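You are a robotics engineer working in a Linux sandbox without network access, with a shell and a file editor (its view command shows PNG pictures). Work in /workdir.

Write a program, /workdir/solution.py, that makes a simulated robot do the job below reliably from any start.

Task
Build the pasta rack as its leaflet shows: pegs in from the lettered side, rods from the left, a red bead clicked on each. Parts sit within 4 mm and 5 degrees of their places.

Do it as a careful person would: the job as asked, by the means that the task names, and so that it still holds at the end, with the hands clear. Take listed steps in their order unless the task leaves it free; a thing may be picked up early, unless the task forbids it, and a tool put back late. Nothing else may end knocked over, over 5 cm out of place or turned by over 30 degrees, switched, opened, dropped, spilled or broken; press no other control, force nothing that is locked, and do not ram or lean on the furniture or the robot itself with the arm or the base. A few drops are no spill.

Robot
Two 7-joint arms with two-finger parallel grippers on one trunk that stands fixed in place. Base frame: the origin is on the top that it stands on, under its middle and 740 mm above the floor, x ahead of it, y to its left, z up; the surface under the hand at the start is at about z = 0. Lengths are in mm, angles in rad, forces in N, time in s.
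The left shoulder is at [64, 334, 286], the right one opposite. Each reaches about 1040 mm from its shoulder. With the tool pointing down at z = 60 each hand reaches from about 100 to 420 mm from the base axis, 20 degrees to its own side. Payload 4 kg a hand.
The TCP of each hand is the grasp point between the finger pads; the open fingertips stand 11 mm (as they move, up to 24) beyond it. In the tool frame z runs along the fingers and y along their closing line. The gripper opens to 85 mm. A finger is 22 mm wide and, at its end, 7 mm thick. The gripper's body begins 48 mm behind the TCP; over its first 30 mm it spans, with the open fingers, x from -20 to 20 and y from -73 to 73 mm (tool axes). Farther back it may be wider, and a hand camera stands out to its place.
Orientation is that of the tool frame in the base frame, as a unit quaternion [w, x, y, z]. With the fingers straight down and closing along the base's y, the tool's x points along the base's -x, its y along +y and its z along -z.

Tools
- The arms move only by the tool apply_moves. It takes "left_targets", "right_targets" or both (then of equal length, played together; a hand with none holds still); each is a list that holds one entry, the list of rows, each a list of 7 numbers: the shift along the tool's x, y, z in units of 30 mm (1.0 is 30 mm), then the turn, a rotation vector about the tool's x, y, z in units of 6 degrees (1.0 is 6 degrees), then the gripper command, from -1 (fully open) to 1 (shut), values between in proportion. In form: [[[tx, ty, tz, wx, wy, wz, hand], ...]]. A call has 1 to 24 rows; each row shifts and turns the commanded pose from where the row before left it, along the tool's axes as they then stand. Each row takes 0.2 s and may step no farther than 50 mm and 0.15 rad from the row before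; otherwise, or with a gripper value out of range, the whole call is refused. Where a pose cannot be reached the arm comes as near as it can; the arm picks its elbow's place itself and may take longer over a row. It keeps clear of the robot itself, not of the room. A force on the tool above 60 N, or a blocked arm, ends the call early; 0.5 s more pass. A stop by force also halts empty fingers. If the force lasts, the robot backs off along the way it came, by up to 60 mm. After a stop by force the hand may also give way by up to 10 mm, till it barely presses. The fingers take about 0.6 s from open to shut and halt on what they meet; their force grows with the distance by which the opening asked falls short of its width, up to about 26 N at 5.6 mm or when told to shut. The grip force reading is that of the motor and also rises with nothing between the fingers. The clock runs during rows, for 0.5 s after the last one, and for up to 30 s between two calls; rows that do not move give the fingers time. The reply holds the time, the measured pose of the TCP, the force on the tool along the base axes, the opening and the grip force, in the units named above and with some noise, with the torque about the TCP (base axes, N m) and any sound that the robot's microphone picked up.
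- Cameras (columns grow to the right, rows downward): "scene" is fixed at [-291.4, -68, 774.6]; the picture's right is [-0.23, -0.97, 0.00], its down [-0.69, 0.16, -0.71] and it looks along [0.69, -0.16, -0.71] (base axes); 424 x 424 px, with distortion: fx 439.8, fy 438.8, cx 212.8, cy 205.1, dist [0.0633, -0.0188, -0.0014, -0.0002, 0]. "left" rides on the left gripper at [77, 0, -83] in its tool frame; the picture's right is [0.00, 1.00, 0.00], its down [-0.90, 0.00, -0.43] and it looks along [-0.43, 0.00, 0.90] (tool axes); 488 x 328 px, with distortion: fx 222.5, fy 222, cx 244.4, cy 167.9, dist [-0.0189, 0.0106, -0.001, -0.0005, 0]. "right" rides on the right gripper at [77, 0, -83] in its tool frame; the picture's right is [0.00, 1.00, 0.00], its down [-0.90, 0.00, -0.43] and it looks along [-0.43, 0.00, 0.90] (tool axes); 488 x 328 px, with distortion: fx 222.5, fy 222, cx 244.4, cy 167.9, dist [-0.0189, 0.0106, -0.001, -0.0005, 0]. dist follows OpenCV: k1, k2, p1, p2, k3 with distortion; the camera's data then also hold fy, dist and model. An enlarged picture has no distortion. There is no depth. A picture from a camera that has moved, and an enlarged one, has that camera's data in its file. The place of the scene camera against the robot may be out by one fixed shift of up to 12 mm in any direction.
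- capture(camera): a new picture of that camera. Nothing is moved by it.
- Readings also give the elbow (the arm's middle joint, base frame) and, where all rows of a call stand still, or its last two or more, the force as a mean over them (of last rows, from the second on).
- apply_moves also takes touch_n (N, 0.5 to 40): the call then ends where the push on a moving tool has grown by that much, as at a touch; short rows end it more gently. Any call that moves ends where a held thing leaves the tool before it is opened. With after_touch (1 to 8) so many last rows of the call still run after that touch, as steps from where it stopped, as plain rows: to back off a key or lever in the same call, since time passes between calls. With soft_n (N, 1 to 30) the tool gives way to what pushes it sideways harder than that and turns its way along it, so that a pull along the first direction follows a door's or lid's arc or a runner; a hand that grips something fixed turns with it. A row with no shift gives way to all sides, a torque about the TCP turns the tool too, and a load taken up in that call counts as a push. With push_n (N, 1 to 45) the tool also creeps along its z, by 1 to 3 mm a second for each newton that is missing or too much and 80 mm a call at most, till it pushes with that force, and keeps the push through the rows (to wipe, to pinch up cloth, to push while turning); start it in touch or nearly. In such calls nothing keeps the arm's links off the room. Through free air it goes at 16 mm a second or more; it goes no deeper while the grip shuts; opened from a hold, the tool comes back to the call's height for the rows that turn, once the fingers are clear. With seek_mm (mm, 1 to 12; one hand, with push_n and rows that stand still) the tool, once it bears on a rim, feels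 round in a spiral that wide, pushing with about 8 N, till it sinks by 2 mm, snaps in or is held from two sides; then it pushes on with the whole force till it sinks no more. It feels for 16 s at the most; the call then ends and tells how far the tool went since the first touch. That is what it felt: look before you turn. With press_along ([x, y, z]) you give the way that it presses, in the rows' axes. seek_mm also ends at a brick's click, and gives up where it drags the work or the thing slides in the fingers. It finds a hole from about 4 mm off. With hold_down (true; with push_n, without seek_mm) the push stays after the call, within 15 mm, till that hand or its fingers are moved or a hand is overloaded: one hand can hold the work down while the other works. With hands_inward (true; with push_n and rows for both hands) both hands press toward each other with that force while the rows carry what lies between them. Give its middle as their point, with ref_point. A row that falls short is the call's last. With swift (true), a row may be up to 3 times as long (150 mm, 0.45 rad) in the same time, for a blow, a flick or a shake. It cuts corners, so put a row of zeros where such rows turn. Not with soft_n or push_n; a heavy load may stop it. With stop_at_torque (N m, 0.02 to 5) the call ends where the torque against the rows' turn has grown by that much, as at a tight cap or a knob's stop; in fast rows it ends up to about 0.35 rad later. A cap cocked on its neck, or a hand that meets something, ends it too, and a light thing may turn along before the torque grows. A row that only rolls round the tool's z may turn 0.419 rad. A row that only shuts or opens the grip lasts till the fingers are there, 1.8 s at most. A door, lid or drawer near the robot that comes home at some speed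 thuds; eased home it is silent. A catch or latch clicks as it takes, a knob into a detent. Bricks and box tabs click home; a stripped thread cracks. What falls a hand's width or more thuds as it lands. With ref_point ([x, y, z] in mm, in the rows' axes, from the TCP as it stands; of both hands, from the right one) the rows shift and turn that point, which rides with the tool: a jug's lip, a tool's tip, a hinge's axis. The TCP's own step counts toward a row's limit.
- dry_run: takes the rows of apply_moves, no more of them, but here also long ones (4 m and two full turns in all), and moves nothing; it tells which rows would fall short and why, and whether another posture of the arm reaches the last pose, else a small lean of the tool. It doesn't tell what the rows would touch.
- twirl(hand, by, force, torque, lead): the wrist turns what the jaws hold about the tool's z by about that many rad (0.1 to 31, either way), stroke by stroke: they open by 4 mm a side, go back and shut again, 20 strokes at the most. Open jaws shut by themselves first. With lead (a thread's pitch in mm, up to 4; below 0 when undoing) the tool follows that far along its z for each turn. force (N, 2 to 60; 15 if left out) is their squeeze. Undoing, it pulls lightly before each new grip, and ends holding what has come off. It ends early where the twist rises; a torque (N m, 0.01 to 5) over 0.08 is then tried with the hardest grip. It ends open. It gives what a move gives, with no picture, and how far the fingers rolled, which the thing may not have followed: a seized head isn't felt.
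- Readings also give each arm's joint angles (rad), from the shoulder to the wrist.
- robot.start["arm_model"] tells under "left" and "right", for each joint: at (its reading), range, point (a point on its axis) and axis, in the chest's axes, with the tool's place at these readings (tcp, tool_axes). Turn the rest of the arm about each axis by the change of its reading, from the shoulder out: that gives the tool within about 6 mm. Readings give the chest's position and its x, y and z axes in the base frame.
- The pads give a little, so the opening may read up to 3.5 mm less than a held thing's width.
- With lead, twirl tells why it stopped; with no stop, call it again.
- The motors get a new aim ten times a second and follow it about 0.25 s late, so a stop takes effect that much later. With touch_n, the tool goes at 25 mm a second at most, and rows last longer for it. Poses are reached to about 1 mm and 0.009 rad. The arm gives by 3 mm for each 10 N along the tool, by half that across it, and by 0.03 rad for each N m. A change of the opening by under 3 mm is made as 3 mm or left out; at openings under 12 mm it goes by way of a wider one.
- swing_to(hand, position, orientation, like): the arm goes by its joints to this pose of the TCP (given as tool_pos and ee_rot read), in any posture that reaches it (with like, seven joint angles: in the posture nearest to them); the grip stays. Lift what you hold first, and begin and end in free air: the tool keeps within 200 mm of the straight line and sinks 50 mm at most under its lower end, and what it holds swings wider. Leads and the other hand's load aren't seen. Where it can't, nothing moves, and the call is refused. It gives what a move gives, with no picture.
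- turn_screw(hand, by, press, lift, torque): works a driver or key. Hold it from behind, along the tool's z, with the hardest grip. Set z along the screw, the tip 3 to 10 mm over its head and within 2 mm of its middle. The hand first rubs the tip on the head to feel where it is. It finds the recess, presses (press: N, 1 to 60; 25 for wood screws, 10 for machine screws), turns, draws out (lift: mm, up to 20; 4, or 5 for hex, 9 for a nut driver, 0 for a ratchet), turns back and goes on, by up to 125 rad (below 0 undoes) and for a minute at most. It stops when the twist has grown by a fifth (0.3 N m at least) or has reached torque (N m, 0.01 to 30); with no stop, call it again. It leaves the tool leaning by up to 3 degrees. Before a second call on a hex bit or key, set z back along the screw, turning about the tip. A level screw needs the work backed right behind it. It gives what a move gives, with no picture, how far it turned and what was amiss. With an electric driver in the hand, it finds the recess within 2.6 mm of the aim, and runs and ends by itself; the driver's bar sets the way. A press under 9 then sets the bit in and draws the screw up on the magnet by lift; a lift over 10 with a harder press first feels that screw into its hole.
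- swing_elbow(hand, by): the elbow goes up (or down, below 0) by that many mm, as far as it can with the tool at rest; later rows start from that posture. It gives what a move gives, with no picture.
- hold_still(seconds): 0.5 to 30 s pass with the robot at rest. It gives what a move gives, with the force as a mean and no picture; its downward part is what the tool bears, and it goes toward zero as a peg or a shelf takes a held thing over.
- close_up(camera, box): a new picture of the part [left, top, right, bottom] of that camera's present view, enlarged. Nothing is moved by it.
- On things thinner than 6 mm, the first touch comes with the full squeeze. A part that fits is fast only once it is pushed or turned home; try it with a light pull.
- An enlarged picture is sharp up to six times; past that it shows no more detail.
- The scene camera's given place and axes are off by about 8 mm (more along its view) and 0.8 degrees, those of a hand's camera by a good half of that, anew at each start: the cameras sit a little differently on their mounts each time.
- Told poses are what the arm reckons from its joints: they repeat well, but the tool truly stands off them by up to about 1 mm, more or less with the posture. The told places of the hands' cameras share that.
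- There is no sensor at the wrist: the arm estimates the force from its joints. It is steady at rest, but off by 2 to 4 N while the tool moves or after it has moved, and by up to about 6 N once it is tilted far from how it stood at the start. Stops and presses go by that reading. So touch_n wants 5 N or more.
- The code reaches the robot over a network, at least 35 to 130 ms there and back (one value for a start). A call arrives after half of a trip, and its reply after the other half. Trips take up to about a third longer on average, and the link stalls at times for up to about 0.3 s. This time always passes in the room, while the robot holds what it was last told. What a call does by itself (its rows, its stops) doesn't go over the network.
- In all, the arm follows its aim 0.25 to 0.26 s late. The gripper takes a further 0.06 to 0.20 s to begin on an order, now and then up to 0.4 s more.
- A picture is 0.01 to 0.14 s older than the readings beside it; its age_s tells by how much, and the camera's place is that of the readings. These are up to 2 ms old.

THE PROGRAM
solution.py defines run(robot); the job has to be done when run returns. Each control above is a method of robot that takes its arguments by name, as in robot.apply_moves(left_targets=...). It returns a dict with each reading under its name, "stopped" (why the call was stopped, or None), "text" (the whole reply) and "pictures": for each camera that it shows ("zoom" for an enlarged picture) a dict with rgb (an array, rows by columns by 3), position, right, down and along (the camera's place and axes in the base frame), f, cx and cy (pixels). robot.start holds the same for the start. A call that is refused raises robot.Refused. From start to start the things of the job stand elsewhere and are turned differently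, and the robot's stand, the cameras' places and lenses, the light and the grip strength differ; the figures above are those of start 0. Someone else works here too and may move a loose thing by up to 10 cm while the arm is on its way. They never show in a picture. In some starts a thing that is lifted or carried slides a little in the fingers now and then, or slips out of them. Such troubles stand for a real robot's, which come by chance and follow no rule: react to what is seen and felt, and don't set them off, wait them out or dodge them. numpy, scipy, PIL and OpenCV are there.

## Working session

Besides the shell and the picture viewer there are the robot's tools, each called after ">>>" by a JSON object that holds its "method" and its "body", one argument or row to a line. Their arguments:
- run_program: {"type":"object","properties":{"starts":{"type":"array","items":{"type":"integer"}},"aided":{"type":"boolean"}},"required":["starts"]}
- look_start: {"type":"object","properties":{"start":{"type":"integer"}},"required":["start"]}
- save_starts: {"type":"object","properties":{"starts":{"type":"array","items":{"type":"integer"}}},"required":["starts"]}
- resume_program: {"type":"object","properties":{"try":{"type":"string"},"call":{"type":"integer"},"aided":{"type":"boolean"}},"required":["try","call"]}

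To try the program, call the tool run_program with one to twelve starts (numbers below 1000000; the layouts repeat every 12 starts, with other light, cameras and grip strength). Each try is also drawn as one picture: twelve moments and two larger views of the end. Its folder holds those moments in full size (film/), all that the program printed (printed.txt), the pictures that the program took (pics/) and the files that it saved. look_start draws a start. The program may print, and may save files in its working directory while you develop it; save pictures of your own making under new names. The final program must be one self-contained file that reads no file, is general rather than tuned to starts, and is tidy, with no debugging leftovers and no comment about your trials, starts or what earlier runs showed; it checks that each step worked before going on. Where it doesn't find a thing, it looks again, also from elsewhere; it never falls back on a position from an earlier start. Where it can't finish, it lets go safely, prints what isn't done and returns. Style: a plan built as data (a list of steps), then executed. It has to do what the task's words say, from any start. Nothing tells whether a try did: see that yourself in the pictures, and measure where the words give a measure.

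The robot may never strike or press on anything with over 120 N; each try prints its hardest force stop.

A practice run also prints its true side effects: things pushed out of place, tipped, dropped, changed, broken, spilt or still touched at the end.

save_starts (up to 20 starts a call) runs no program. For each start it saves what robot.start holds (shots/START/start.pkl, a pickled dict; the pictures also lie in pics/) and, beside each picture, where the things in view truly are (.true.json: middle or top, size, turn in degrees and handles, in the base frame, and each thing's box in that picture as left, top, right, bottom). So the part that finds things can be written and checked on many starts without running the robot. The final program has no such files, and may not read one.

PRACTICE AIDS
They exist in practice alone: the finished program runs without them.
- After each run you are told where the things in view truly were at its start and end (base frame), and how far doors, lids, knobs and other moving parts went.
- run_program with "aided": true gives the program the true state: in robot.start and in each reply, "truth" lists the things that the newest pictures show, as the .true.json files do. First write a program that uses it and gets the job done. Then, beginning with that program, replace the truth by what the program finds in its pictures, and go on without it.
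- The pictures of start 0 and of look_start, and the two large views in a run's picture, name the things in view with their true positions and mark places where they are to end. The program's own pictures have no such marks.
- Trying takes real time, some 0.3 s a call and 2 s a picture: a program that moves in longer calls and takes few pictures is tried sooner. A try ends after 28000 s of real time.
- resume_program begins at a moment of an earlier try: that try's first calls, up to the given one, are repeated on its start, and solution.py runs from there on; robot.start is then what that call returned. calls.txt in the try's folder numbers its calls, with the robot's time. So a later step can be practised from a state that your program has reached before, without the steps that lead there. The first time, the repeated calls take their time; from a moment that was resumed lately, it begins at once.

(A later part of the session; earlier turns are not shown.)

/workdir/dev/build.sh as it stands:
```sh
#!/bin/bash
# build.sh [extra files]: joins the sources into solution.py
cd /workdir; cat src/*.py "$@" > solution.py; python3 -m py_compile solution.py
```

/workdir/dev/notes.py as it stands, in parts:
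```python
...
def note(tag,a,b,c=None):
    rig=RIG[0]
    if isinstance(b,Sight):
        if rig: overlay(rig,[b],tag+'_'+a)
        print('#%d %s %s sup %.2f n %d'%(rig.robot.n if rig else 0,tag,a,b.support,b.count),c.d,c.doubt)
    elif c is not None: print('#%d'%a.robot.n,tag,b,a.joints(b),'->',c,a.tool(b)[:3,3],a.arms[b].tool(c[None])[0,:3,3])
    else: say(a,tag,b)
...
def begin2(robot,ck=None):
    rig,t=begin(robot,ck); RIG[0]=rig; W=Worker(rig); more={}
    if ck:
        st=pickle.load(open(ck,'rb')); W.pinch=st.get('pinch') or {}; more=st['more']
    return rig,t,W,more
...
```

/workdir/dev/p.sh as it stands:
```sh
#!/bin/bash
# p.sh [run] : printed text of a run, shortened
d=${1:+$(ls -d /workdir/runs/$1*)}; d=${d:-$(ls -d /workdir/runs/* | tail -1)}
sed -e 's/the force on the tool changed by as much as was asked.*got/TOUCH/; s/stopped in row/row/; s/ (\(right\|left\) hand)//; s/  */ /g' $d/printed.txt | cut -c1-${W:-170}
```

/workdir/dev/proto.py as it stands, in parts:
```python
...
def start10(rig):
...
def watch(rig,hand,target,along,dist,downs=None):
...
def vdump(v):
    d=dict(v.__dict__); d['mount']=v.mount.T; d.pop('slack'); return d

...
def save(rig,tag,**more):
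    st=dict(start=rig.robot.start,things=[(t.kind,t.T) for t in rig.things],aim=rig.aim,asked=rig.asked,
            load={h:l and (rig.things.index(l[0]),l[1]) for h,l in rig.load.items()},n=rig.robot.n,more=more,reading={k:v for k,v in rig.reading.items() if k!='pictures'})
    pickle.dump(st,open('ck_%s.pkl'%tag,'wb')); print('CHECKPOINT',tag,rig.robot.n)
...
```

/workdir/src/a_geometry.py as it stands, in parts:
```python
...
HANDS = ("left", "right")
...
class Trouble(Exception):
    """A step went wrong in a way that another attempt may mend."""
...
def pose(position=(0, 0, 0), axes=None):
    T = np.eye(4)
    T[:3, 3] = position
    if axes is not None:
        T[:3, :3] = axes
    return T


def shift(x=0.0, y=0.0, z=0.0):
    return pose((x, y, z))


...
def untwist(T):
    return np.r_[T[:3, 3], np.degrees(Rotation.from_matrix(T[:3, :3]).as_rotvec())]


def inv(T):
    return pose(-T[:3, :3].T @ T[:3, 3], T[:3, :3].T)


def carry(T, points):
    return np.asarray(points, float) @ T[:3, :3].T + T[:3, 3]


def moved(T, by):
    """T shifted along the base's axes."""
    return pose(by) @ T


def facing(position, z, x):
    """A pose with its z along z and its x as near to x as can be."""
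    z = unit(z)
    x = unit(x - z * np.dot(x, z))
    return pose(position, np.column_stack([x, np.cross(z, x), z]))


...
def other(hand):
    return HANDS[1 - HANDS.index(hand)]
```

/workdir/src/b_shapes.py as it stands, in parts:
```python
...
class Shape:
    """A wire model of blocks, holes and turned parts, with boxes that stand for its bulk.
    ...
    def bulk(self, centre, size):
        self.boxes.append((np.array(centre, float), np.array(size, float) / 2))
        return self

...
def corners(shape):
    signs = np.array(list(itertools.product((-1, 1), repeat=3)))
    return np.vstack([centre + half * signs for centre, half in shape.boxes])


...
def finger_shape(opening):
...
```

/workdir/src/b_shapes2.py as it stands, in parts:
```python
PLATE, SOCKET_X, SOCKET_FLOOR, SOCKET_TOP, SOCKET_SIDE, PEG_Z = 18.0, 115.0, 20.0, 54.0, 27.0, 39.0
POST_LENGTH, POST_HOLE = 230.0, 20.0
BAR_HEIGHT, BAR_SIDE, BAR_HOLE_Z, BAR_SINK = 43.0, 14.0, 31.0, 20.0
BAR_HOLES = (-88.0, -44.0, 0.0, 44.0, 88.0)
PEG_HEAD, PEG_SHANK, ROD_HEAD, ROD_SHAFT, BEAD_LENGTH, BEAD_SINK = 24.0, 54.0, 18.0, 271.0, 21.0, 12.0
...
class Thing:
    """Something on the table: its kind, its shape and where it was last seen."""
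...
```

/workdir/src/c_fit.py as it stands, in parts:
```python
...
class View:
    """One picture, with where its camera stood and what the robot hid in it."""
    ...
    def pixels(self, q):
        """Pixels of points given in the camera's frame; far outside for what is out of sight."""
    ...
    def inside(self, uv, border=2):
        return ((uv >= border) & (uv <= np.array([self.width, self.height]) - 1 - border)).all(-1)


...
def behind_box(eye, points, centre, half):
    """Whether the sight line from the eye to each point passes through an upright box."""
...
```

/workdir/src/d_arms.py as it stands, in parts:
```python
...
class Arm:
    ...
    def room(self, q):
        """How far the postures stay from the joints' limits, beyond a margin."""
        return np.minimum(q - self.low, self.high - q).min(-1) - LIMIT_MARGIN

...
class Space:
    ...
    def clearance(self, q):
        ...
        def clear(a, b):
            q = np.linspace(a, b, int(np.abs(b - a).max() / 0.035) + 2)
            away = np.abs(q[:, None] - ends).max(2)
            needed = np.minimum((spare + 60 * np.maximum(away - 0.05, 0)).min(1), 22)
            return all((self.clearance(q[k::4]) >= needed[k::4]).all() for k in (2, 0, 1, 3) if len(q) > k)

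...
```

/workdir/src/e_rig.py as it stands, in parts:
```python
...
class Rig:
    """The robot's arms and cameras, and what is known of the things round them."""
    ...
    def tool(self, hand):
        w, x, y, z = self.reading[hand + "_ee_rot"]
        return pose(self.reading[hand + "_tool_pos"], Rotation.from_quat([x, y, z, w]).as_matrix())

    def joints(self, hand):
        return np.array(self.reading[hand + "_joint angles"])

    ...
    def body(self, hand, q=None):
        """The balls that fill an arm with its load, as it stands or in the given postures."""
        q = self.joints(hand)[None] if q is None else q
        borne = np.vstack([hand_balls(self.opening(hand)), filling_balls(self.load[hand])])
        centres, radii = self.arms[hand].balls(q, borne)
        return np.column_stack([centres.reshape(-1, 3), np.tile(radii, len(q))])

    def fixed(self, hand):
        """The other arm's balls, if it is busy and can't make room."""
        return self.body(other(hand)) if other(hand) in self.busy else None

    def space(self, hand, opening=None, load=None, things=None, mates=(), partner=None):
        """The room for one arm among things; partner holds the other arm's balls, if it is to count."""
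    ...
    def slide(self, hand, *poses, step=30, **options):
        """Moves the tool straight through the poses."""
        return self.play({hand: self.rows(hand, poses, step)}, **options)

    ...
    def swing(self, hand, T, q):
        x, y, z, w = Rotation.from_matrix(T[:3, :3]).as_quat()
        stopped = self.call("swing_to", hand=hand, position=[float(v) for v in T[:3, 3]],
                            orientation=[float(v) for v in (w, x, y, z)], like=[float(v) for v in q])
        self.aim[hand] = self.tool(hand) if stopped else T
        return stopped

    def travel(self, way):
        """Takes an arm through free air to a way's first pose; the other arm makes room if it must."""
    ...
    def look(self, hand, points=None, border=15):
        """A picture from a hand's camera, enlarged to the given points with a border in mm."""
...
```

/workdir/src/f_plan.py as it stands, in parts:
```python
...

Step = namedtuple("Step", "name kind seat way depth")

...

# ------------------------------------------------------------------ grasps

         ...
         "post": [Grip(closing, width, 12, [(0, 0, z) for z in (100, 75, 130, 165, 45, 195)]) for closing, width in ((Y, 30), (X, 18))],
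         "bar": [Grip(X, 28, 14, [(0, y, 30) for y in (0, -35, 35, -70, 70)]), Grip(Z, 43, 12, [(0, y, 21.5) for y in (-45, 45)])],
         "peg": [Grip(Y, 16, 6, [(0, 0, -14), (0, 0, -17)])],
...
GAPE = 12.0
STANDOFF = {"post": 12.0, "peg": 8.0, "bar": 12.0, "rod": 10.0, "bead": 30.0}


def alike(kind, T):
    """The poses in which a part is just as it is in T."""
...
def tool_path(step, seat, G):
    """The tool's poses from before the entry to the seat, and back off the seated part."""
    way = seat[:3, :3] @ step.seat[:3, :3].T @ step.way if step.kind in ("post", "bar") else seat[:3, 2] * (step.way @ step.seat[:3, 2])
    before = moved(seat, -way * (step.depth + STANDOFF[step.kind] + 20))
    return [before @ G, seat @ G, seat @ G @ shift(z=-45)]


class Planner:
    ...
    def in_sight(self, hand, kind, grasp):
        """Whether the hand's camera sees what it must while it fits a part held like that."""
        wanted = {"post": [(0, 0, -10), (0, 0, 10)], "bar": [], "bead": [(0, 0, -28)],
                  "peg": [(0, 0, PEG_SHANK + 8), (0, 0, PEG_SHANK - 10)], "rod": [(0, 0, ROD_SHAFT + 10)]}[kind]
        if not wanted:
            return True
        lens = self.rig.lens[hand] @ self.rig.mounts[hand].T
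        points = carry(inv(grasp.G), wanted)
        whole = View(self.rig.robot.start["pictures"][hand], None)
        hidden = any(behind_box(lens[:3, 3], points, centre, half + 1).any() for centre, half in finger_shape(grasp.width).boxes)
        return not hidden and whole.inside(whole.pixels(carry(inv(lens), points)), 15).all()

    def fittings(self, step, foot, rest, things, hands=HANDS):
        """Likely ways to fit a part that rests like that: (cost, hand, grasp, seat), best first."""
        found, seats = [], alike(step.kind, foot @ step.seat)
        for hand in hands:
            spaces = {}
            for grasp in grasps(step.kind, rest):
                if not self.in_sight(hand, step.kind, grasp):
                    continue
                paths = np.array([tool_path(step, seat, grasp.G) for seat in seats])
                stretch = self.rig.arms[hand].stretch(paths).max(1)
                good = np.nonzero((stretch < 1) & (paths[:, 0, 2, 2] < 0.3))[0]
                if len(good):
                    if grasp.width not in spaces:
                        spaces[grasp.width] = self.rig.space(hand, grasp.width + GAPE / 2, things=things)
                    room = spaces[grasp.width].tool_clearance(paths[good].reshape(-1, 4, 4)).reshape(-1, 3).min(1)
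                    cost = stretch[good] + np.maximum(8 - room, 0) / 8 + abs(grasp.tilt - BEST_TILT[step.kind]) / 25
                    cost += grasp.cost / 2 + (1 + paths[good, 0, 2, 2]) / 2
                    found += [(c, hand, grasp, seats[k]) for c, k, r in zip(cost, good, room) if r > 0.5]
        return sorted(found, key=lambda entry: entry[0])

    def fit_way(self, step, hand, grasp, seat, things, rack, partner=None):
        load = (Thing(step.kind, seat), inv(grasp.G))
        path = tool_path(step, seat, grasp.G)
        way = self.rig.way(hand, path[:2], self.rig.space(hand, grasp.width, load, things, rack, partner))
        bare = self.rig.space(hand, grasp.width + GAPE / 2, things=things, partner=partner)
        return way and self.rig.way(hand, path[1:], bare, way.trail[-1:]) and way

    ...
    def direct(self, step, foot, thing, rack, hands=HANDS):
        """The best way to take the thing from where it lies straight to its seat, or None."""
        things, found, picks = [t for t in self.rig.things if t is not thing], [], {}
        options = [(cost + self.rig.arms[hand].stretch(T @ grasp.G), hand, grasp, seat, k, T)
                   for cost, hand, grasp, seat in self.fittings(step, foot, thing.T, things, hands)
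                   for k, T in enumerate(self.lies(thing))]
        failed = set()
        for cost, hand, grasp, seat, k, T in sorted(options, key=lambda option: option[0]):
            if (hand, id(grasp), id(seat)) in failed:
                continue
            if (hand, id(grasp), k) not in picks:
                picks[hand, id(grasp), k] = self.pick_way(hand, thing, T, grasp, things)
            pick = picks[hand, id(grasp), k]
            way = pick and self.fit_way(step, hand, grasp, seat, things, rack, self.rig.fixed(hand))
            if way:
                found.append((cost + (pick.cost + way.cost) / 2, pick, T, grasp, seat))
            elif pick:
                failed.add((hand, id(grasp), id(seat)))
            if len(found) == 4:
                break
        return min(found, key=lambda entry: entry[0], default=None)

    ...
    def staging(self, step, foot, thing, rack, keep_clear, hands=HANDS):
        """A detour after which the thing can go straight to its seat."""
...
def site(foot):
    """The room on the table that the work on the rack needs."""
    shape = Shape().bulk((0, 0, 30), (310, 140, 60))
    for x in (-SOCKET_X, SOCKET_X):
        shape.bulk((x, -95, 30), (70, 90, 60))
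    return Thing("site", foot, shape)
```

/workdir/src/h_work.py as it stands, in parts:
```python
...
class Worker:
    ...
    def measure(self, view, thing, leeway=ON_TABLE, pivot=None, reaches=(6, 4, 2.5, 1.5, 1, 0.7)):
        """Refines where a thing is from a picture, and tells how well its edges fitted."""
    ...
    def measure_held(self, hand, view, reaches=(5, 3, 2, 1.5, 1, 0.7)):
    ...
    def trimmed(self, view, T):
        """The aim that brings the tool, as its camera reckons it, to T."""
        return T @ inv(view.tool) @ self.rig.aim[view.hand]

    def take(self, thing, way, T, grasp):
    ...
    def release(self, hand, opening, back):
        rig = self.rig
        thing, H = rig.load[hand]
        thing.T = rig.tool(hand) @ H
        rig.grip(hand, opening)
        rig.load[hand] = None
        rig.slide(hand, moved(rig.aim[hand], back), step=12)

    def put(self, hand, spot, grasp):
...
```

```bash
cd /workdir; python3 - <<'EOF'
import re
p='src/f_plan.py'; s=open(p).read()
a=s.index('Step = namedtuple'); b=s.index('# ------------------------------------------------------------------ grasps')
s=s[:a]+'''Step = namedtuple("Step", "name kind seat way depth mates")


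def leaflet_steps():
    """The steps in the leaflet's order.

    Each gives a part's seat in the foot's frame, its way in (in its own frame), how far that goes,
    and the parts that it goes onto.
    """
    sides, bars = (("left", -SOCKET_X), ("right", SOCKET_X)), ("left cross bar", "right cross bar")
    bar_z = SOCKET_FLOOR + POST_LENGTH - BAR_SINK
    rod_z, face = bar_z + BAR_HOLE_Z, SOCKET_X + BAR_SIDE
    steps = [Step(side + " post", "post", shift(x, 0, SOCKET_FLOOR), -Z, SOCKET_TOP - SOCKET_FLOOR, ("foot",)) for side, x in sides]
    steps += [Step(side + " peg", "peg", facing((x, -SOCKET_SIDE, PEG_Z), Y, Z), Z, PEG_SHANK, ("foot",)) for side, x in sides]
    steps += [Step(side + " cross bar", "bar", shift(x, 0, bar_z), -Z, BAR_SINK, (side + " post",)) for side, x in sides]
    steps += [Step("rod %d" % n, "rod", facing((-face, y, rod_z), X, Z), Z, ROD_SHAFT, bars) for n, y in enumerate(BAR_HOLES, 1)]
    steps += [Step("bead %d" % n, "bead", facing((ROD_SHAFT - face - BEAD_SINK, y, rod_z), X, Z), -Z, BEAD_SINK, ("rod %d" % n,))
              for n, y in enumerate(BAR_HOLES, 1)]
    return steps


'''+s[b:]
s=s.replace('''    way = seat[:3, :3] @ step.seat[:3, :3].T @ step.way if step.kind in ("post", "bar") else seat[:3, 2] * (step.way @ step.seat[:3, 2])
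    before = moved(seat, -way * (step.depth + STANDOFF[step.kind] + 20))
''','''    before = seat @ pose(-step.way * (step.depth + STANDOFF[step.kind] + 20))
''')
s=s.replace('''[(0, y, 30) for y in (0, -35, 35, -70, 70)]''','''[(0, y, 30) for y in (-30, 30, 0, -65, 65)]''')
a=s.index('        wanted = {"post"'); b=s.index('    def fittings')
s=s[:a]+'''        lens = self.rig.lens[hand] @ self.rig.mounts[hand].T
        points = carry(inv(grasp.G), LANDMARKS[kind])
        whole = View(self.rig.robot.start["pictures"][hand], None)
        shows = whole.inside(whole.pixels(carry(inv(lens), points)), 15)
        for centre, half in finger_shape(grasp.width).boxes:
            shows &= ~behind_box(lens[:3, 3], points, centre, half + 1)
        return shows.any() if kind == "bar" else shows.all()

'''+s[b:]
s=s.replace('''"bead": 30.0}
''','''"bead": 30.0}
LANDMARKS = {"post": [(0, 0, -10), (0, 0, 10)], "bar": [(0, -105, BAR_HEIGHT), (0, 105, BAR_HEIGHT)], "bead": [(0, 0, -28)],
             "peg": [(0, 0, PEG_SHANK + 8), (0, 0, PEG_SHANK - 10)], "rod": [(0, 0, ROD_SHAFT + 10)]}
''')
s=s.replace('''                found.append((cost + (pick.cost + way.cost) / 2, pick, T, grasp, seat))
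''','''                spun = inv(foot @ step.seat) @ seat
                found.append((cost + (pick.cost + way.cost) / 2, pick, T @ inv(spun), grasp._replace(G=spun @ grasp.G)))
''')
open(p,'w').write(s)
EOF
cat > src/j_fit.py <<'EOF'


# ------------------------------------------------------------------ fitting the parts

NUDGES = ((0, 0), (0, 0), (1.3, 0), (-1.3, 0), (0, 1.3), (0, -1.3))
FOOT_STAYS = (2, 2, 0.2, 0.1, 0.1, 1)
BAR_SWAYS = (2.5, 2.5, 0.6, 0.7, 0.7, 1.2)


class Fitter:
    """Brings a held part into its seat on the rack."""

    def __init__(self, worker):
        self.worker, self.rig, self.planner = worker, worker.rig, worker.planner
        self.rack = {}

    def seat(self, step):
        """Where a part belongs, going by where its mates were last seen."""
        mates = [self.rack[name].T for name in step.mates]
        nominal = self.rack["foot"].T @ step.seat
        if step.kind == "bar":
            return mates[0] @ shift(z=POST_LENGTH - BAR_SINK)
        if step.kind == "rod":
            left, right = (carry(T, (-BAR_SIDE, step.seat[1, 3], BAR_HOLE_Z)) for T in mates)
            return facing(left, right - left, nominal[:3, 0])
        if step.kind == "bead":
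            return facing(carry(mates[0], (0, 0, ROD_SHAFT - BEAD_SINK)), mates[0][:3, 2], nominal[:3, 0])
        return nominal

    def goal(self, step, hand, short=0.0):
        """The tool's pose that holds the part so far short of its seat."""
        return self.seat(step) @ pose(-step.way * short) @ inv(self.rig.load[hand][1])

    def short(self, step, hand):
        """How far the held part is from its seat, along its way in."""
        return -(inv(self.seat(step)) @ self.rig.tool(hand) @ self.rig.load[hand][1])[:3, 3] @ step.way

    def approach(self, step, hand, grasp):
        rig = self.rig
        grasp = grasp._replace(G=inv(rig.load[hand][1]))
        way = self.planner.fit_way(step, hand, grasp, self.seat(step), rig.things, list(self.rack.values()), rig.fixed(hand))
        if not way:
            raise Trouble("no way to the seat of the %s" % step.name)
        rig.travel(way)

    def eye_socket(self, step, hand):
        """Holds the part before its socket and measures both."""
        rig, foot = self.rig, self.rack["foot"]
        rig.slide(hand, self.goal(step, hand, step.depth + STANDOFF[step.kind]), step=10)
        view = rig.look(hand, carry(foot.T, [(step.seat[0, 3] + x, y, z) for x in (-30, 30) for y in (-50, 35) for z in (18, 80)]))
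        self.worker.measure(view, foot, FOOT_STAYS)
        self.worker.measure_held(hand, view)
        return view

    def eye_post(self, step, hand):
        """Holds the bar beside the top of its post and measures both."""
        rig, post = self.rig, self.rack[step.mates[0]]
        top = post.T @ shift(z=POST_LENGTH)
        rig.slide(hand, moved(self.goal(step, hand, step.depth + 15), top[:3, 0] * 42 * np.sign(step.seat[0, 3])), step=12)
        view = rig.look(hand, carry(top, [(0, 0, 0), (0, 0, -60)]), 35)
        self.worker.measure(view, post, (0.3, 0.3, 0.3, 0.8, 0.8, 1), post.T)
        self.worker.measure_held(hand, rig.look(hand))
        rig.slide(hand, self.goal(step, hand, step.depth + 12), step=12)
        return rig.look(hand)

    def sink(self, step, hand, eye):
        """Pushes a post, peg or bar gently home, and starts afresh where it meets the rim."""
        rig = self.rig
        for nudge in NUDGES:
            view = eye(step, hand)
            seat = self.seat(step)
            way = seat[:3, :3] @ step.way
            home = moved(self.worker.trimmed(view, self.goal(step, hand)), seat[:3, :2] @ nudge)
            rig.slide(hand, moved(home, -way * (step.depth + 3)), step=5)
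            for touch in (9, 14):
                rig.slide(hand, moved(home, way * 3), step=3, touch_n=touch)
                short = self.short(step, hand)
                note("sink %.1f" % short, rig, hand)
                if short < 2:
                    return
                if short > step.depth - 4:
                    break
            rig.slide(hand, moved(home, -way * (step.depth + STANDOFF[step.kind])), step=6)
        raise Trouble("the %s does not go in" % step.name)
EOF
cat > dev/x8.py <<'EOF'
def fetch(F,step,thing,hands=HANDS):
    W=F.worker; rig=W.rig; rack=list(F.rack.values()); foot=rack[0]; P=W.planner
    d=P.direct(step,foot.T,thing,rack,hands)
    if not d:
        pick,T,grasp,spot=P.staging(step,foot.T,thing,rack,[site(foot.T)],hands); print('staging',pick.hand,grasp.tilt,untwist(spot))
        W.take(thing,pick,T,grasp); W.put(pick.hand,spot,grasp)
        d=P.direct(step,foot.T,thing,rack,hands)
    _,pick,T,grasp=d; print('direct',step.name,pick.hand,grasp.tilt,grasp.G[:3,3],grasp.G[:3,2],grasp.G[:3,0])
    W.take(thing,pick,T,grasp)
    return pick.hand,grasp
def letgo(F,step,hand,grasp):
    W=F.worker; rig=W.rig; thing=rig.load[hand][0]
    print('at seat',untwist(inv(F.seat(step))@rig.look(hand).tool@rig.load[hand][1]))
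    W.release(hand,grasp.width+GAPE/2,-45*rig.aim[hand][:3,2]); F.rack[step.name]=thing
    W.measure(rig.look(hand,carry(thing.T,corners(thing.shape))),thing,(1.5,1.5,1.5,1,1,1)); print('in foot',untwist(inv(F.rack['foot'].T@step.seat)@thing.T))
def peek(F,hand):
    rig=F.rig; sp=rig.space(hand,load=rig.load[hand])
    ws=[rig.way(hand,[facing((x,y,z),-Z,d)],sp) for x in (350,450) for y in (-100,0,100) for z in (420,) for d in (X,-X,Y,-Y)]
    rig.travel(min([w for w in ws if w],key=lambda w:w.cost)); rig.busy.add(hand)
    c=(rig.tool(hand)@rig.load[hand][1])[:3,3]; out=[]
    for al in [(0,.5,1),(0,-.5,1),(.5,0,1),(-.5,0,1),(.6,.6,1),(0,1,.8),(0,-1,.8),(.6,-.6,1),(-.6,.6,1),(-.6,-.6,1)]:
        try:
            if watch(rig,other(hand),c,al,170): out.append((rig.tool(hand)@rig.load[hand][1],vdump(rig.look(other(hand),c[None],30))))
        except Trouble as e: print(e)
        if len(out)==2: break
    pickle.dump(out,open('peek_%s.pkl'%rig.load[hand][0].kind,'wb')); rig.busy.clear()
EOF
cat > dev/x9.py <<'EOF'
def run(robot):
    rig,t,W,_=begin2(robot); F=Fitter(W); F.rack['foot']=t[0]; S=leaflet_steps()
    for k,th in ((0,t[1]),(1,t[2]),(4,t[3]),(5,t[4])):
        st=S[k]; hand,g=fetch(F,st,th)
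        if k==4: peek(F,hand)
        F.approach(st,hand,g); F.sink(st,hand,F.eye_post if st.kind=='bar' else F.eye_socket); letgo(F,st,hand,g)
        save(rig,'done%d'%k,W,rack={n:t.index(x) for n,x in F.rack.items()})
EOF
dev/build.sh dev/proto.py dev/notes.py dev/x8.py dev/x9.py
```

```text
(no output)
```

>>> {"method": "run_program", "body": {
  "starts": [10]
}}

```text
start 10: the program ran to its end; ended at 216 s after 128 calls; force stops 0; side effects: none; picture: runs/017_start10/film.png
truly, at the start (base frame, mm): rack foot middle [283.0, 58.0, 27.0], turned -94.0 degrees; rack post middle [521.0, -237.0, 9.0], turned 92.0 degrees; cross bar middle [393.0, -183.0, 22.0], turned 2.0 degrees; locking peg middle [249.0, -380.0, 8.0], turned -95.0 degrees; rack post middle [460.0, -289.0, 9.0], turned 92.0 degrees; cross bar middle [334.0, -255.0, 22.0], turned -6.0 degrees; locking peg middle [324.0, -465.0, 8.0], turned -72.0 degrees; drying rod middle [257.0, 393.0, 19.0], turned 0.0 degrees; drying rod middle [303.0, 392.0, 19.0], turned 0.0 degrees; drying rod middle [349.0, 392.0, 19.0], turned 0.0 degrees; drying rod middle [395.0, 392.0, 19.0], turned 0.0 degrees; drying rod middle [441.0, 392.0, 19.0], turned 0.0 degrees; end bead middle [257.0, -128.0, 11.0], turned -57.0 degrees; end bead middle [88.0, -181.0, 11.0], turned -26.0 degrees; end bead middle [146.0, -208.0, 11.0], turned -114.0 degrees; end bead middle [142.0, -350.0, 11.0], turned -123.0 degrees
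truly, at the end (base frame, mm): rack foot middle [260.0, 82.0, 27.0], turned -108.0 degrees; rack post middle [296.0, 192.0, 135.0], turned 72.0 degrees; cross bar middle [392.0, -182.0, 22.0], turned 1.0 degrees; locking peg middle [249.0, -380.0, 8.0], turned -95.0 degrees; rack post middle [224.0, -27.0, 135.0], turned -108.0 degrees; cross bar middle [316.0, -141.0, 14.0], turned 156.0 degrees; locking peg middle [324.0, -465.0, 8.0], turned -72.0 degrees; drying rod middle [257.0, 393.0, 19.0], turned 0.0 degrees; drying rod middle [303.0, 392.0, 19.0], turned 0.0 degrees; drying rod middle [349.0, 392.0, 19.0], turned 0.0 degrees; drying rod middle [395.0, 392.0, 19.0], turned 0.0 degrees; drying rod middle [441.0, 392.0, 19.0], turned 0.0 degrees; end bead middle [264.0, -149.0, 11.0], turned -49.0 degrees; end bead middle [88.0, -181.0, 11.0], turned -26.0 degrees; end bead middle [146.0, -208.0, 11.0], turned -114.0 degrees; end bead middle [133.0, -302.0, 11.0], turned 43.0 degrees
-> [ 0.13  0.05  0.3   1.36 -1.3   1.82  0.54] [377.9 -86.  660.7] [378.21 -86.   661.23]
#77 refused right [-0.19  0.36 -0.34  1.99 -1.52  1.22  0.81] -> [-0.36  0.94 -0.71  2.34 -1.87  1.32  1.  ] [454.2   1.4 417.8] [410.87   6.02 359.9 ]
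#79 refused right [-0.26  0.65 -0.51  2.17 -1.7   1.28  0.91] -> [-0.36  0.94 -0.71  2.34 -1.87  1.32  1.  ] [427.7  15.  370.5] [410.87   6.02 359.9 ]
#83 astray right [ 0.26  1.2  -0.42  2.09  1.26 -1.9  -2.87] -> [ 0.09  1.31 -0.67  2.09 -1.79  1.65  0.35] [353.9 109.  341.5] [354.04 108.91 341.82]
no view [349.66 165.13 380.16] (0, -0.5, 1)
no view [349.66 165.13 380.16] (0.5, 0, 1)
no view [349.66 165.13 380.16] (-0.5, 0, 1)
no view [349.66 165.13 380.16] (0.6, 0.6, 1)
no view [349.66 165.13 380.16] (0, 1, 0.8)
no view [349.66 165.13 380.16] (0, -1, 0.8)
no view [349.66 165.13 380.16] (0.6, -0.6, 1)
no view [349.66 165.13 380.16] (-0.6, 0.6, 1)
no view [349.66 165.13 380.16] (-0.6, -0.6, 1)
#92 measure post sup 0.07 n 30 [ 0.01  0.   -0.   -0.11  0.37 -0.05] [0.3  0.3  0.3  0.77 0.31 1.  ]
#93 held bar sup 0.32 n 60 [ 0.53  0.02 -0.42 -0.01  4.53  0.01] [0.68 0.37 1.33 0.49 1.23 0.46]
#97 sink -2.5 t=175.2 pos [353.4 168.2 266.7] F [ 1.   0.4 -0.6] M [0.02, 0.09, 0.0] open 0.0 36.0 | None | []
at seat [ 0.06 -0.16 -2.31 -0.24 -0.18  0.27]
#101 measure bar sup 0.22 n 158 [ 0.21  1.33  0.22 -0.23 -0.21 -0.38] [0.7  0.49 1.38 0.92 0.77 0.34]
in foot [ 0.97 -1.95 -2.55 -0.01  0.25  0.58]
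CHECKPOINT done4 101
direct right cross bar left 0 [ 0.   30.   39.36] [-0.  0. -1.] [ 0.  1. -0.]
#108 measure bar sup 1.00 n 158 [ 0.18 -0.1   0.04  0.01 -0.    0.27] [0.16 0.35 0.28 0.18 0.2  0.13]
#111 grip t=195.5 pos [ 336.8 -226.2   40.4] F [ 2.7 -0.8  1.3] M [-0.14, 0.29, -0.06] open 27.9 44.7 | None | []
#113 lifted t=198.2 pos [ 336.2 -225.8  109.7] F [ 1.8  0.1 -1.4] M [-0.07, 0.24, 0.0] open 27.9 44.6 | None | []
#114 held bar sup 1.00 n 60 [ 0.14 -0.32  0.61 -0.08 -0.61 -0.22] [0.36 0.24 0.91 0.49 1.12 0.24]
#119 measure post sup 0.73 n 15 [ 0.05 -0.03 -0.    0.61  1.19 -0.1 ] [0.3  0.3  0.3  0.72 0.39 1.  ]
#120 held bar sup 0.98 n 60 [0.04 0.05 0.26 0.01 0.04 0.03] [0.37 0.24 0.92 0.49 1.13 0.25]
#124 sink -3.8 t=213.1 pos [301.5 -64.8 267.2] F [-0.7  0.3 -0.5] M [0.0, -0.07, 0.05] open 27.9 44.7 | None | []
at seat [ 0.46  1.01 -3.45  0.07 -0.26  0.05]
#128 measure bar sup 0.16 n 145 [-0.09 -1.65 -0.23  0.24 -0.1   0.51] [1.5  0.54 1.42 0.98 0.95 0.34]
in foot [ 5.46 -2.92 -3.41  0.78  0.79 -0.03]
CHECKPOINT done5 128
```

View /workdir/runs/017_start10/film.png

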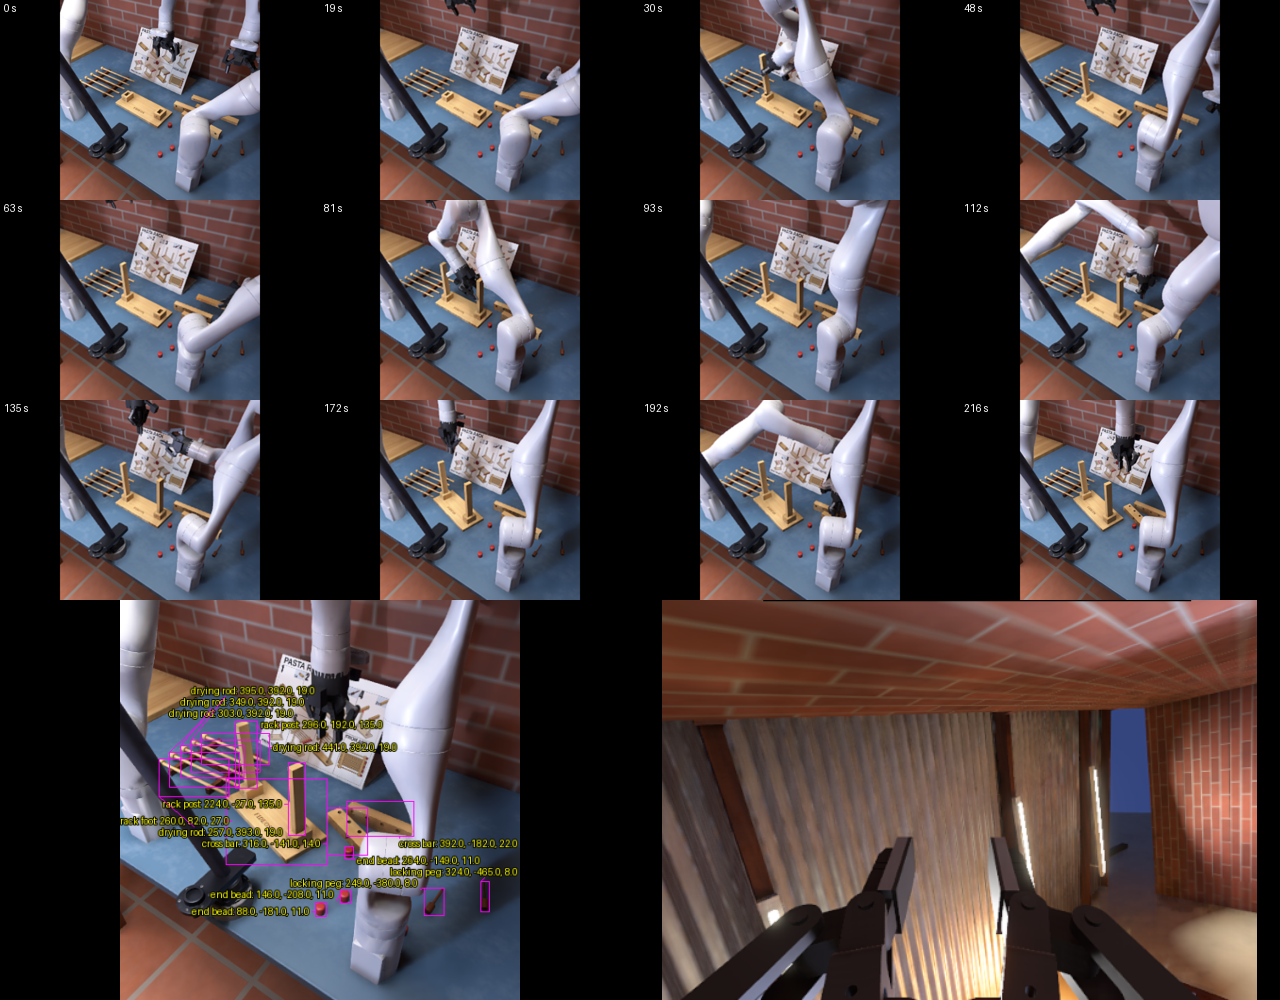

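```bash
cd /workdir; dev/p.sh 017 | head -50; cat > /tmp/a.py <<'EOF'
exec(open('/workdir/dev/lib.py').read()); exec(open('/workdir/dev/proto.py').read())
f=open('/workdir/runs/017_start10/tape.pkl','rb'); pickle.load(f); n=0
while True:
    try: name,k,r=pickle.load(f)
    except EOFError: break
    n+=1
    if 66<n<90:
        if isinstance(r,str): print(n,name,k.get('hand'),np.array(k.get('like')),'REF',r)
        elif name=='swing_to': h=k['hand']; print(n,name,h,np.array(k['like']),np.array(r[h+'_joint angles']),r['clock'],r['left_grip_width'],[l for l in r['text'].splitlines() if not l.startswith(('left_','right_','chest','clock'))])
        else: print(n,name)
EOF
python3 /tmp/a.py
```

```text
direct left post right 48 [ 16.7 -0. 139.15] [-0.67 0. -0.74] [ 0.74 -0. -0.67]
#4 measure post sup 1.00 n 154 [ 0.84 -0.19 0.01 -0. -0. -0.13] [0.15 0.98 0.3 0.2 0.2 0.14]
#7 grip t=11.9 pos [ 521.9 -259.9 25.7] F [ 0.6 0.5 -2.6] M [0.22, 0.2, -0.07] open 30.0 44.7 | None | []
#9 lifted t=14.3 pos [ 522.5 -260. 96.2] F [-0.2 1. -3.4] M [0.27, 0.26, 0.02] open 30.0 44.8 | None | []
#10 held post sup 1.00 n 84 [-0.09 -0.02 0.07 0.03 -0.09 -0.04] [1.38 0.3 1.29 0.38 0.85 0.4 ]
#14 refused right [ 1.71 -0.36 1.41 2.06 1.01 -0.04 1.74] -> [ 1.62 0.01 1.02 2.1 1.43 -0.37 1.76] [ 601.2 -196.7 449.9] [438.89 69.28 409.86]
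#19 measure foot sup 0.78 n 136 [-0.92 -1.22 -0.05 -0.02 -0. 0.02] [0.82 0.25 0.19 0.09 0.1 0.4 ]
#19 held post sup 0.96 n 50 [-0.12 0.14 -0.49 -0.09 0.14 0.08] [1.4 0.4 1.27 0.38 0.83 0.4 ]
#21 sink -0.0 t=35.4 pos [288.8 157.1 158.5] F [-1.5 0. 0.9] M [0.08, -0.18, -0.32] open 30.0 44.9 | None | []
at seat [-1.66 -0.39 -0.47 -0.13 0.31 0.28]
#25 measure post sup 0.80 n 112 [ 0.51 -0.98 -0. 0.12 -0.37 -0. ] [0.29 1.26 1.5 0.92 0.24 1. ]
in foot [-2.56 0.22 -0.02 0.18 0.42 0.35]
CHECKPOINT done0 25
direct right post right 48 [-16.7 -0. 139.15] [ 0.67 -0. -0.74] [-0.74 0. -0.67]
#33 measure post sup 1.00 n 154 [ 0.32 -0.47 0. -0.01 -0. -0.45] [0.15 0.98 0.3 0.2 0.2 0.13]
#36 grip t=58.2 pos [ 460.7 -312.8 25.4] F [ 0.6 1.4 -1.7] M [0.12, 0.04, 0.0] open 30.0 44.9 | None | []
#38 lifted t=61.0 pos [ 460.3 -312.4 95.8] F [ 1.6 1.2 -3.9] M [0.24, 0.2, 0.1] open 30.0 44.9 | None | []
#39 held post sup 1.00 n 84 [ 0.04 0.04 0.22 0.03 -0.21 -0.03] [1.38 0.3 1.29 0.38 0.84 0.4 ]
#40 astray left [ 0.19 -0.01 0.19 1.51 0.01 1.2 2.48] -> [0. 0. 0. 1.5 0.01 1.2 2.48] [506.3 331.7 448.9] [506.08 330.69 448.94]
#46 measure foot sup 0.77 n 126 [ 0.54 1.59 -0.01 -0. 0. 0.1 ] [0.8 0.25 0.19 0.09 0.1 0.39]
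#46 held post sup 0.99 n 50 [-0.06 0.04 -0.33 -0.07 0.11 0.08] [1.41 0.4 1.26 0.38 0.83 0.4 ]
#48 sink 0.5 t=79.0 pos [276.2 -39.8 159.5] F [ 0.5 -1.2 5.6] M [0.12, 0.27, -0.11] open 30.0 45.4 | None | []
at seat [ 0.1 0.23 -0.17 0.1 -0.2 -0.09]
#52 measure post sup 0.99 n 112 [ 0.21 -0.33 0. 0.15 0.04 -0. ] [0.24 1.14 1.5 0.9 0.23 1. ]
in foot [ 0.1 -0.2 0.51 0.06 -0.06 -0.06]
CHECKPOINT done1 52
direct left cross bar left 0 [ 0. 65. 39.36] [-0. 0. -1.] [ 0. 1. -0.]
#62 measure bar sup 1.00 n 195 [-0.61 0.23 0.04 0. -0. -0.38] [0.16 0.29 0.28 0.17 0.2 0.12]
#65 grip t=107.4 pos [ 389.6 -118.2 39.2] F [-0.3 -0.3 0.5] M [0.15, 0.05, -0.09] open 27.9 44.7 | None | []
#67 lifted t=109.7 pos [ 390.2 -118.4 109.7] F [ 1.2 0.5 -0.6] M [-0.09, 0.24, -0.04] open 0.0 36.7 | row 4: the held thing left the tool; the commanded pose is now the m
#68 held bar sup 0.21 n 62 [ 0.06 -0.06 0.15 -0. -1.03 -0.04] [0.93 0.39 1.35 0.49 1.96 0.47]
#75 astray right [ 0.25 0.05 0.43 1.36 -1.3 1.83 0.55] -> [ 0.13 0.05 0.3 1.36 -1.3 1.82 0.54] [377.9 -86. 660.7] [378.21 -86. 661.23]
#77 refused right [-0.19 0.36 -0.34 1.99 -1.52 1.22 0.81] -> [-0.36 0.94 -0.71 2.34 -1.87 1.32 1. ] [454.2 1.4 417.8] [410.87 6.02 359.9 ]
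#79 refused right [-0.26 0.65 -0.51 2.17 -1.7 1.28 0.91] -> [-0.36 0.94 -0.71 2.34 -1.87 1.32 1. ] [427.7 15. 370.5] [410.87 6.02 359.9 ]
#83 astray right [ 0.26 1.2 -0.42 2.09 1.26 -1.9 -2.87] -> [ 0.09 1.31 -0.67 2.09 -1.79 1.65 0.35] [353.9 109. 341.5] [354.04 108.91 341.82]
no view [349.66 165.13 380.16] (0, -0.5, 1)
no view [349.66 165.13 380.16] (0.5, 0, 1)
no view [349.66 165.13 380.16] (-0.5, 0, 1)
no view [349.66 165.13 380.16] (0.6, 0.6, 1)
no view [349.66 165.13 380.16] (0, 1, 0.8)
no view [349.66 165.13 380.16] (0, -1, 0.8)
no view [349.66 165.13 380.16] (0.6, -0.6, 1)
no view [349.66 165.13 380.16] (-0.6, 0.6, 1)
no view [349.66 165.13 380.16] (-0.6, -0.6, 1)
#92 measure post sup 0.07 n 30 [ 0.01 0. -0. -0.11 0.37 -0.05] [0.3 0.3 0.3 0.77 0.31 1. ]
#93 held bar sup 0.32 n 60 [ 0.53 0.02 -0.42 -0.01 4.53 0.01] [0.68 0.37 1.33 0.49 1.23 0.46]
#97 sink -2.5 t=175.2 pos [353.4 168.2 266.7] F [ 1. 0.4 -0.6] M [0.02, 0.09, 0.0] open 0.0 36.0 | None | []
at seat [ 0.06 -0.16 -2.31 -0.24 -0.18 0.27]
#101 measure bar sup 0.22 n 158 [ 0.21 1.33 0.22 -0.23 -0.21 -0.38] [0.7 0.49 1.38 0.92 0.77 0.34]
in foot [ 0.97 -1.95 -2.55 -0.01 0.25 0.58]Traceback (most recent call last):
  File "/tmp/a.py", line 2, in <module>
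    f=open('/workdir/runs/017_start10/tape.pkl','rb'); pickle.load(f); n=0
FileNotFoundError: [Errno 2] No such file or directory: '/workdir/runs/017_start10/tape.pkl'
```

```bash
cd /workdir; ls -la runs/017_start10 | head -20; ls -la runs/014_start10/tape.pkl runs/016_start10/tape.pkl; cat > dev/x10.py <<'EOF'
def run(robot):
    rig=Rig(robot); t=start10(rig); rng=np.random.default_rng(1); log=[]
    rig.things=t+[Thing('roof',pose(),Shape().bulk((500,0,100),(700,1500,200)))]
    hand='right'; arm=rig.arms[hand]
    for n in range(170):
        now=rig.joints(hand); sp=rig.space(hand,partner=rig.body('left'))
        for k in range(2000):
            q=now+rng.uniform(-1,1,7)*rng.choice([.3,.6,1.1])
            T=arm.tool(q[None])[0]
            if arm.room(q)>0 and q[3]>.3 and 0<T[0,3]<600 and T[2,3]<650 and sp.clearance(np.linspace(now,q,30)[3:]).min()>12: break
        else: print('stuck'); break
        try: rig.swing(hand,T,q); res=rig.joints(hand); txt=rig.reading['text']
        except robot.Refused as e: res=None; txt=str(e)
        log.append((now,q,res,txt,rig.reading['clock'],rig.joints('left')))
        if res is None or np.abs(res-q).max()>.1: print(n,now,q,res,txt[:200] if res is None else '')
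    pickle.dump(log,open('swings.pkl','wb'))
EOF
dev/build.sh dev/proto.py dev/x10.py
```

```text
total 19532
drwxr-xr-x  4 agent agent    4096 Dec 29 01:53 .
drwxr-xr-x 18 agent agent    4096 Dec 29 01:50 ..
-rw-r--r--  1 agent agent    2588 Jan  1  1970 calls.txt
-rw-r--r--  1 agent agent 1510364 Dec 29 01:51 ck_done0.pkl
-rw-r--r--  1 agent agent 1510385 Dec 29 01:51 ck_done1.pkl
-rw-r--r--  1 agent agent 1510566 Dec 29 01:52 ck_done4.pkl
-rw-r--r--  1 agent agent 1510589 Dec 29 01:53 ck_done5.pkl
drwxr-xr-x  2 agent agent    4096 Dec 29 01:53 film
-rw-r--r--  1 agent agent 1294235 Jan  1  1970 film.png
-rw-r--r--  1 agent agent  669285 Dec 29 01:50 ov_004_measure_post.png
-rw-r--r--  1 agent agent  654698 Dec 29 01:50 ov_010_held_post.png
-rw-r--r--  1 agent agent  571061 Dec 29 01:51 ov_019_held_post.png
-rw-r--r--  1 agent agent  576248 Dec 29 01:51 ov_019_measure_foot.png
-rw-r--r--  1 agent agent  709693 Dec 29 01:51 ov_025_measure_post.png
-rw-r--r--  1 agent agent  656243 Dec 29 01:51 ov_033_measure_post.png
-rw-r--r--  1 agent agent  647084 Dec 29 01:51 ov_039_held_post.png
-rw-r--r--  1 agent agent  519764 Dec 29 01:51 ov_046_held_post.png
-rw-r--r--  1 agent agent  524241 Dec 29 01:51 ov_046_measure_foot.png
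-rw-r--r--  1 agent agent  620912 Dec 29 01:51 ov_052_measure_post.pngls: cannot access 'runs/014_start10/tape.pkl': No such file or directory
ls: cannot access 'runs/016_start10/tape.pkl': No such file or directory
```

>>> {"method": "run_program", "body": {
  "starts": [10]
}}

```text
start 10: the program ran to its end; ended at 325 s after 170 calls; force stops 0; side effects: none; picture: runs/018_start10/film.png
truly, at the start (base frame, mm): rack foot middle [283.0, 58.0, 27.0], turned -94.0 degrees; rack post middle [521.0, -237.0, 9.0], turned 92.0 degrees; cross bar middle [393.0, -183.0, 22.0], turned 2.0 degrees; locking peg middle [249.0, -380.0, 8.0], turned -95.0 degrees; rack post middle [460.0, -289.0, 9.0], turned 92.0 degrees; cross bar middle [334.0, -255.0, 22.0], turned -6.0 degrees; locking peg middle [324.0, -465.0, 8.0], turned -72.0 degrees; drying rod middle [257.0, 393.0, 19.0], turned 0.0 degrees; drying rod middle [303.0, 392.0, 19.0], turned 0.0 degrees; drying rod middle [349.0, 392.0, 19.0], turned 0.0 degrees; drying rod middle [395.0, 392.0, 19.0], turned 0.0 degrees; drying rod middle [441.0, 392.0, 19.0], turned 0.0 degrees; end bead middle [257.0, -128.0, 11.0], turned -57.0 degrees; end bead middle [88.0, -181.0, 11.0], turned -26.0 degrees; end bead middle [146.0, -208.0, 11.0], turned -114.0 degrees; end bead middle [142.0, -350.0, 11.0], turned -123.0 degrees
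truly, at the end (base frame, mm): rack foot middle [283.0, 58.0, 27.0], turned -94.0 degrees; rack post middle [521.0, -237.0, 9.0], turned 92.0 degrees; cross bar middle [393.0, -183.0, 22.0], turned 2.0 degrees; locking peg middle [249.0, -380.0, 8.0], turned -95.0 degrees; rack post middle [460.0, -289.0, 9.0], turned 92.0 degrees; cross bar middle [334.0, -255.0, 22.0], turned -6.0 degrees; locking peg middle [324.0, -465.0, 8.0], turned -72.0 degrees; drying rod middle [257.0, 393.0, 19.0], turned 0.0 degrees; drying rod middle [303.0, 392.0, 19.0], turned 0.0 degrees; drying rod middle [349.0, 392.0, 19.0], turned 0.0 degrees; drying rod middle [395.0, 392.0, 19.0], turned 0.0 degrees; drying rod middle [441.0, 392.0, 19.0], turned 0.0 degrees; end bead middle [257.0, -128.0, 11.0], turned -57.0 degrees; end bead middle [88.0, -181.0, 11.0], turned -26.0 degrees; end bead middle [146.0, -208.0, 11.0], turned -114.0 degrees; end bead middle [142.0, -350.0, 11.0], turned -123.0 degrees
 [2.61 0.41 1.58 2.05 1.12 1.45 2.17] [2.46 0.19 1.3  1.78 0.96 1.48 2.13] [2.4  0.16 1.2  1.78 0.99 1.52 2.1 ] 
30 [2.4  0.16 1.2  1.78 0.99 1.52 2.1 ] [2.28 0.14 1.38 1.87 0.71 1.51 1.91] [2.2  0.11 1.26 1.88 0.73 1.54 1.87] 
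36 [ 2.18 -0.12  0.92  1.68  1.01  1.57  2.55] [ 2.17 -0.21  1.19  1.72  1.25  1.82  2.79] [ 2.06 -0.17  1.14  1.72  1.22  1.76  2.81] 
39 [ 2.42 -0.35  1.39  2.09  1.72  1.45  2.16] [ 2.69 -0.19  1.32  2.32  1.88  1.43  2.43] [ 2.55 -0.13  1.23  2.32  1.87  1.35  2.42] 
60 [1.28 0.1  0.84 1.78 1.09 1.27 0.45] [1.81 0.49 1.14 2.32 1.6  1.33 0.68] None it found no way there; nothing moved
62 [0.95 0.21 1.77 1.8  0.91 1.6  0.39] [1.14 0.01 1.54 2.   1.18 1.74 0.13] [0.97 0.01 1.36 2.   1.18 1.75 0.13] 
70 [ 0.37 -0.37 -0.26  1.5   0.12  1.21 -0.73] [ 0.11 -0.84  0.19  1.63  0.7   1.33 -0.59] [-0.81 -0.66  0.36  1.64 -0.27  1.13  0.3 ] 
71 [-0.81 -0.66  0.36  1.64 -0.27  1.13  0.3 ] [-0.76 -1.15  0.24  1.86  0.14  1.15  0.84] [-1.6  -0.81  0.66  1.86 -0.71  1.49  1.87] 
72 [-1.6  -0.81  0.66  1.86 -0.71  1.49  1.87] [-2.19 -0.31  0.08  1.84 -0.97  1.54  1.82] [-2.08 -0.31  0.15  1.84 -0.95  1.51  1.79] 
87 [-0.41 -0.41  1.01  1.87 -0.38  1.46  1.42] [ 0.1  -1.16  1.52  2.4  -0.95  0.99  1.8 ] None it found no way there; nothing moved
89 [-0.39 -0.09  0.6   1.79 -0.56  1.8   1.62] [-0.97 -0.01  0.32  1.55 -1.1   1.71  1.55] [-0.8  -0.02  0.5   1.55 -1.1   1.7   1.55] 
90 [-0.8  -0.02  0.5   1.55 -1.1   1.7   1.55] [-0.6  -0.01  0.61  1.41 -0.93  1.44  1.43] [-0.75  0.    0.46  1.4  -0.94  1.44  1.43] 
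128 [-0.45  0.65 -0.58  1.07 -1.18  1.72  2.32] [-0.8   1.25 -1.    1.12 -0.7   1.75  2.87] None it found no way there; nothing moved
135 [-0.19  0.54 -0.91  1.59 -0.7   1.69  2.04] [-0.71  1.06 -1.11  1.78 -0.89  1.79  2.33] None it found no way there; nothing moved
153 [-0.92  0.98 -2.6   1.74  0.6   1.53  0.81] [-0.58  1.54 -2.75  1.63  1.06  1.84  1.37] [-1.15  0.93 -1.79  1.61  0.13  1.22  2.3 ] 
156 [-1.6  -0.41 -0.82  2.14  0.14  0.58  2.61] [-1.82 -0.45 -0.82  2.15  0.23  0.79  2.9 ] [-1.73 -0.41 -0.79  2.15  0.33  0.81  2.8 ] 
161 [-1.56 -0.27 -0.6   2.29  0.35  0.53  2.47] [-1.52 -0.44 -0.59  2.29  0.24  0.28  2.52] [-1.48 -0.43 -0.57  2.29  0.36  0.29  2.4 ] 
164 [-1.27  0.26 -1.06  2.06  0.16  0.03  1.66] [-1.52 -0.02 -0.75  2.18  0.53 -0.    1.62] [-1.48 -0.02 -0.71  2.18  0.39 -0.01  1.77] 
167 [-0.95  0.28 -0.79  2.21  0.86 -0.32  1.75] [-1.17 -0.01 -0.98  2.33  0.99 -0.13  1.6 ] [-1.05 -0.01 -0.85  2.34  0.96 -0.14  1.62]
```

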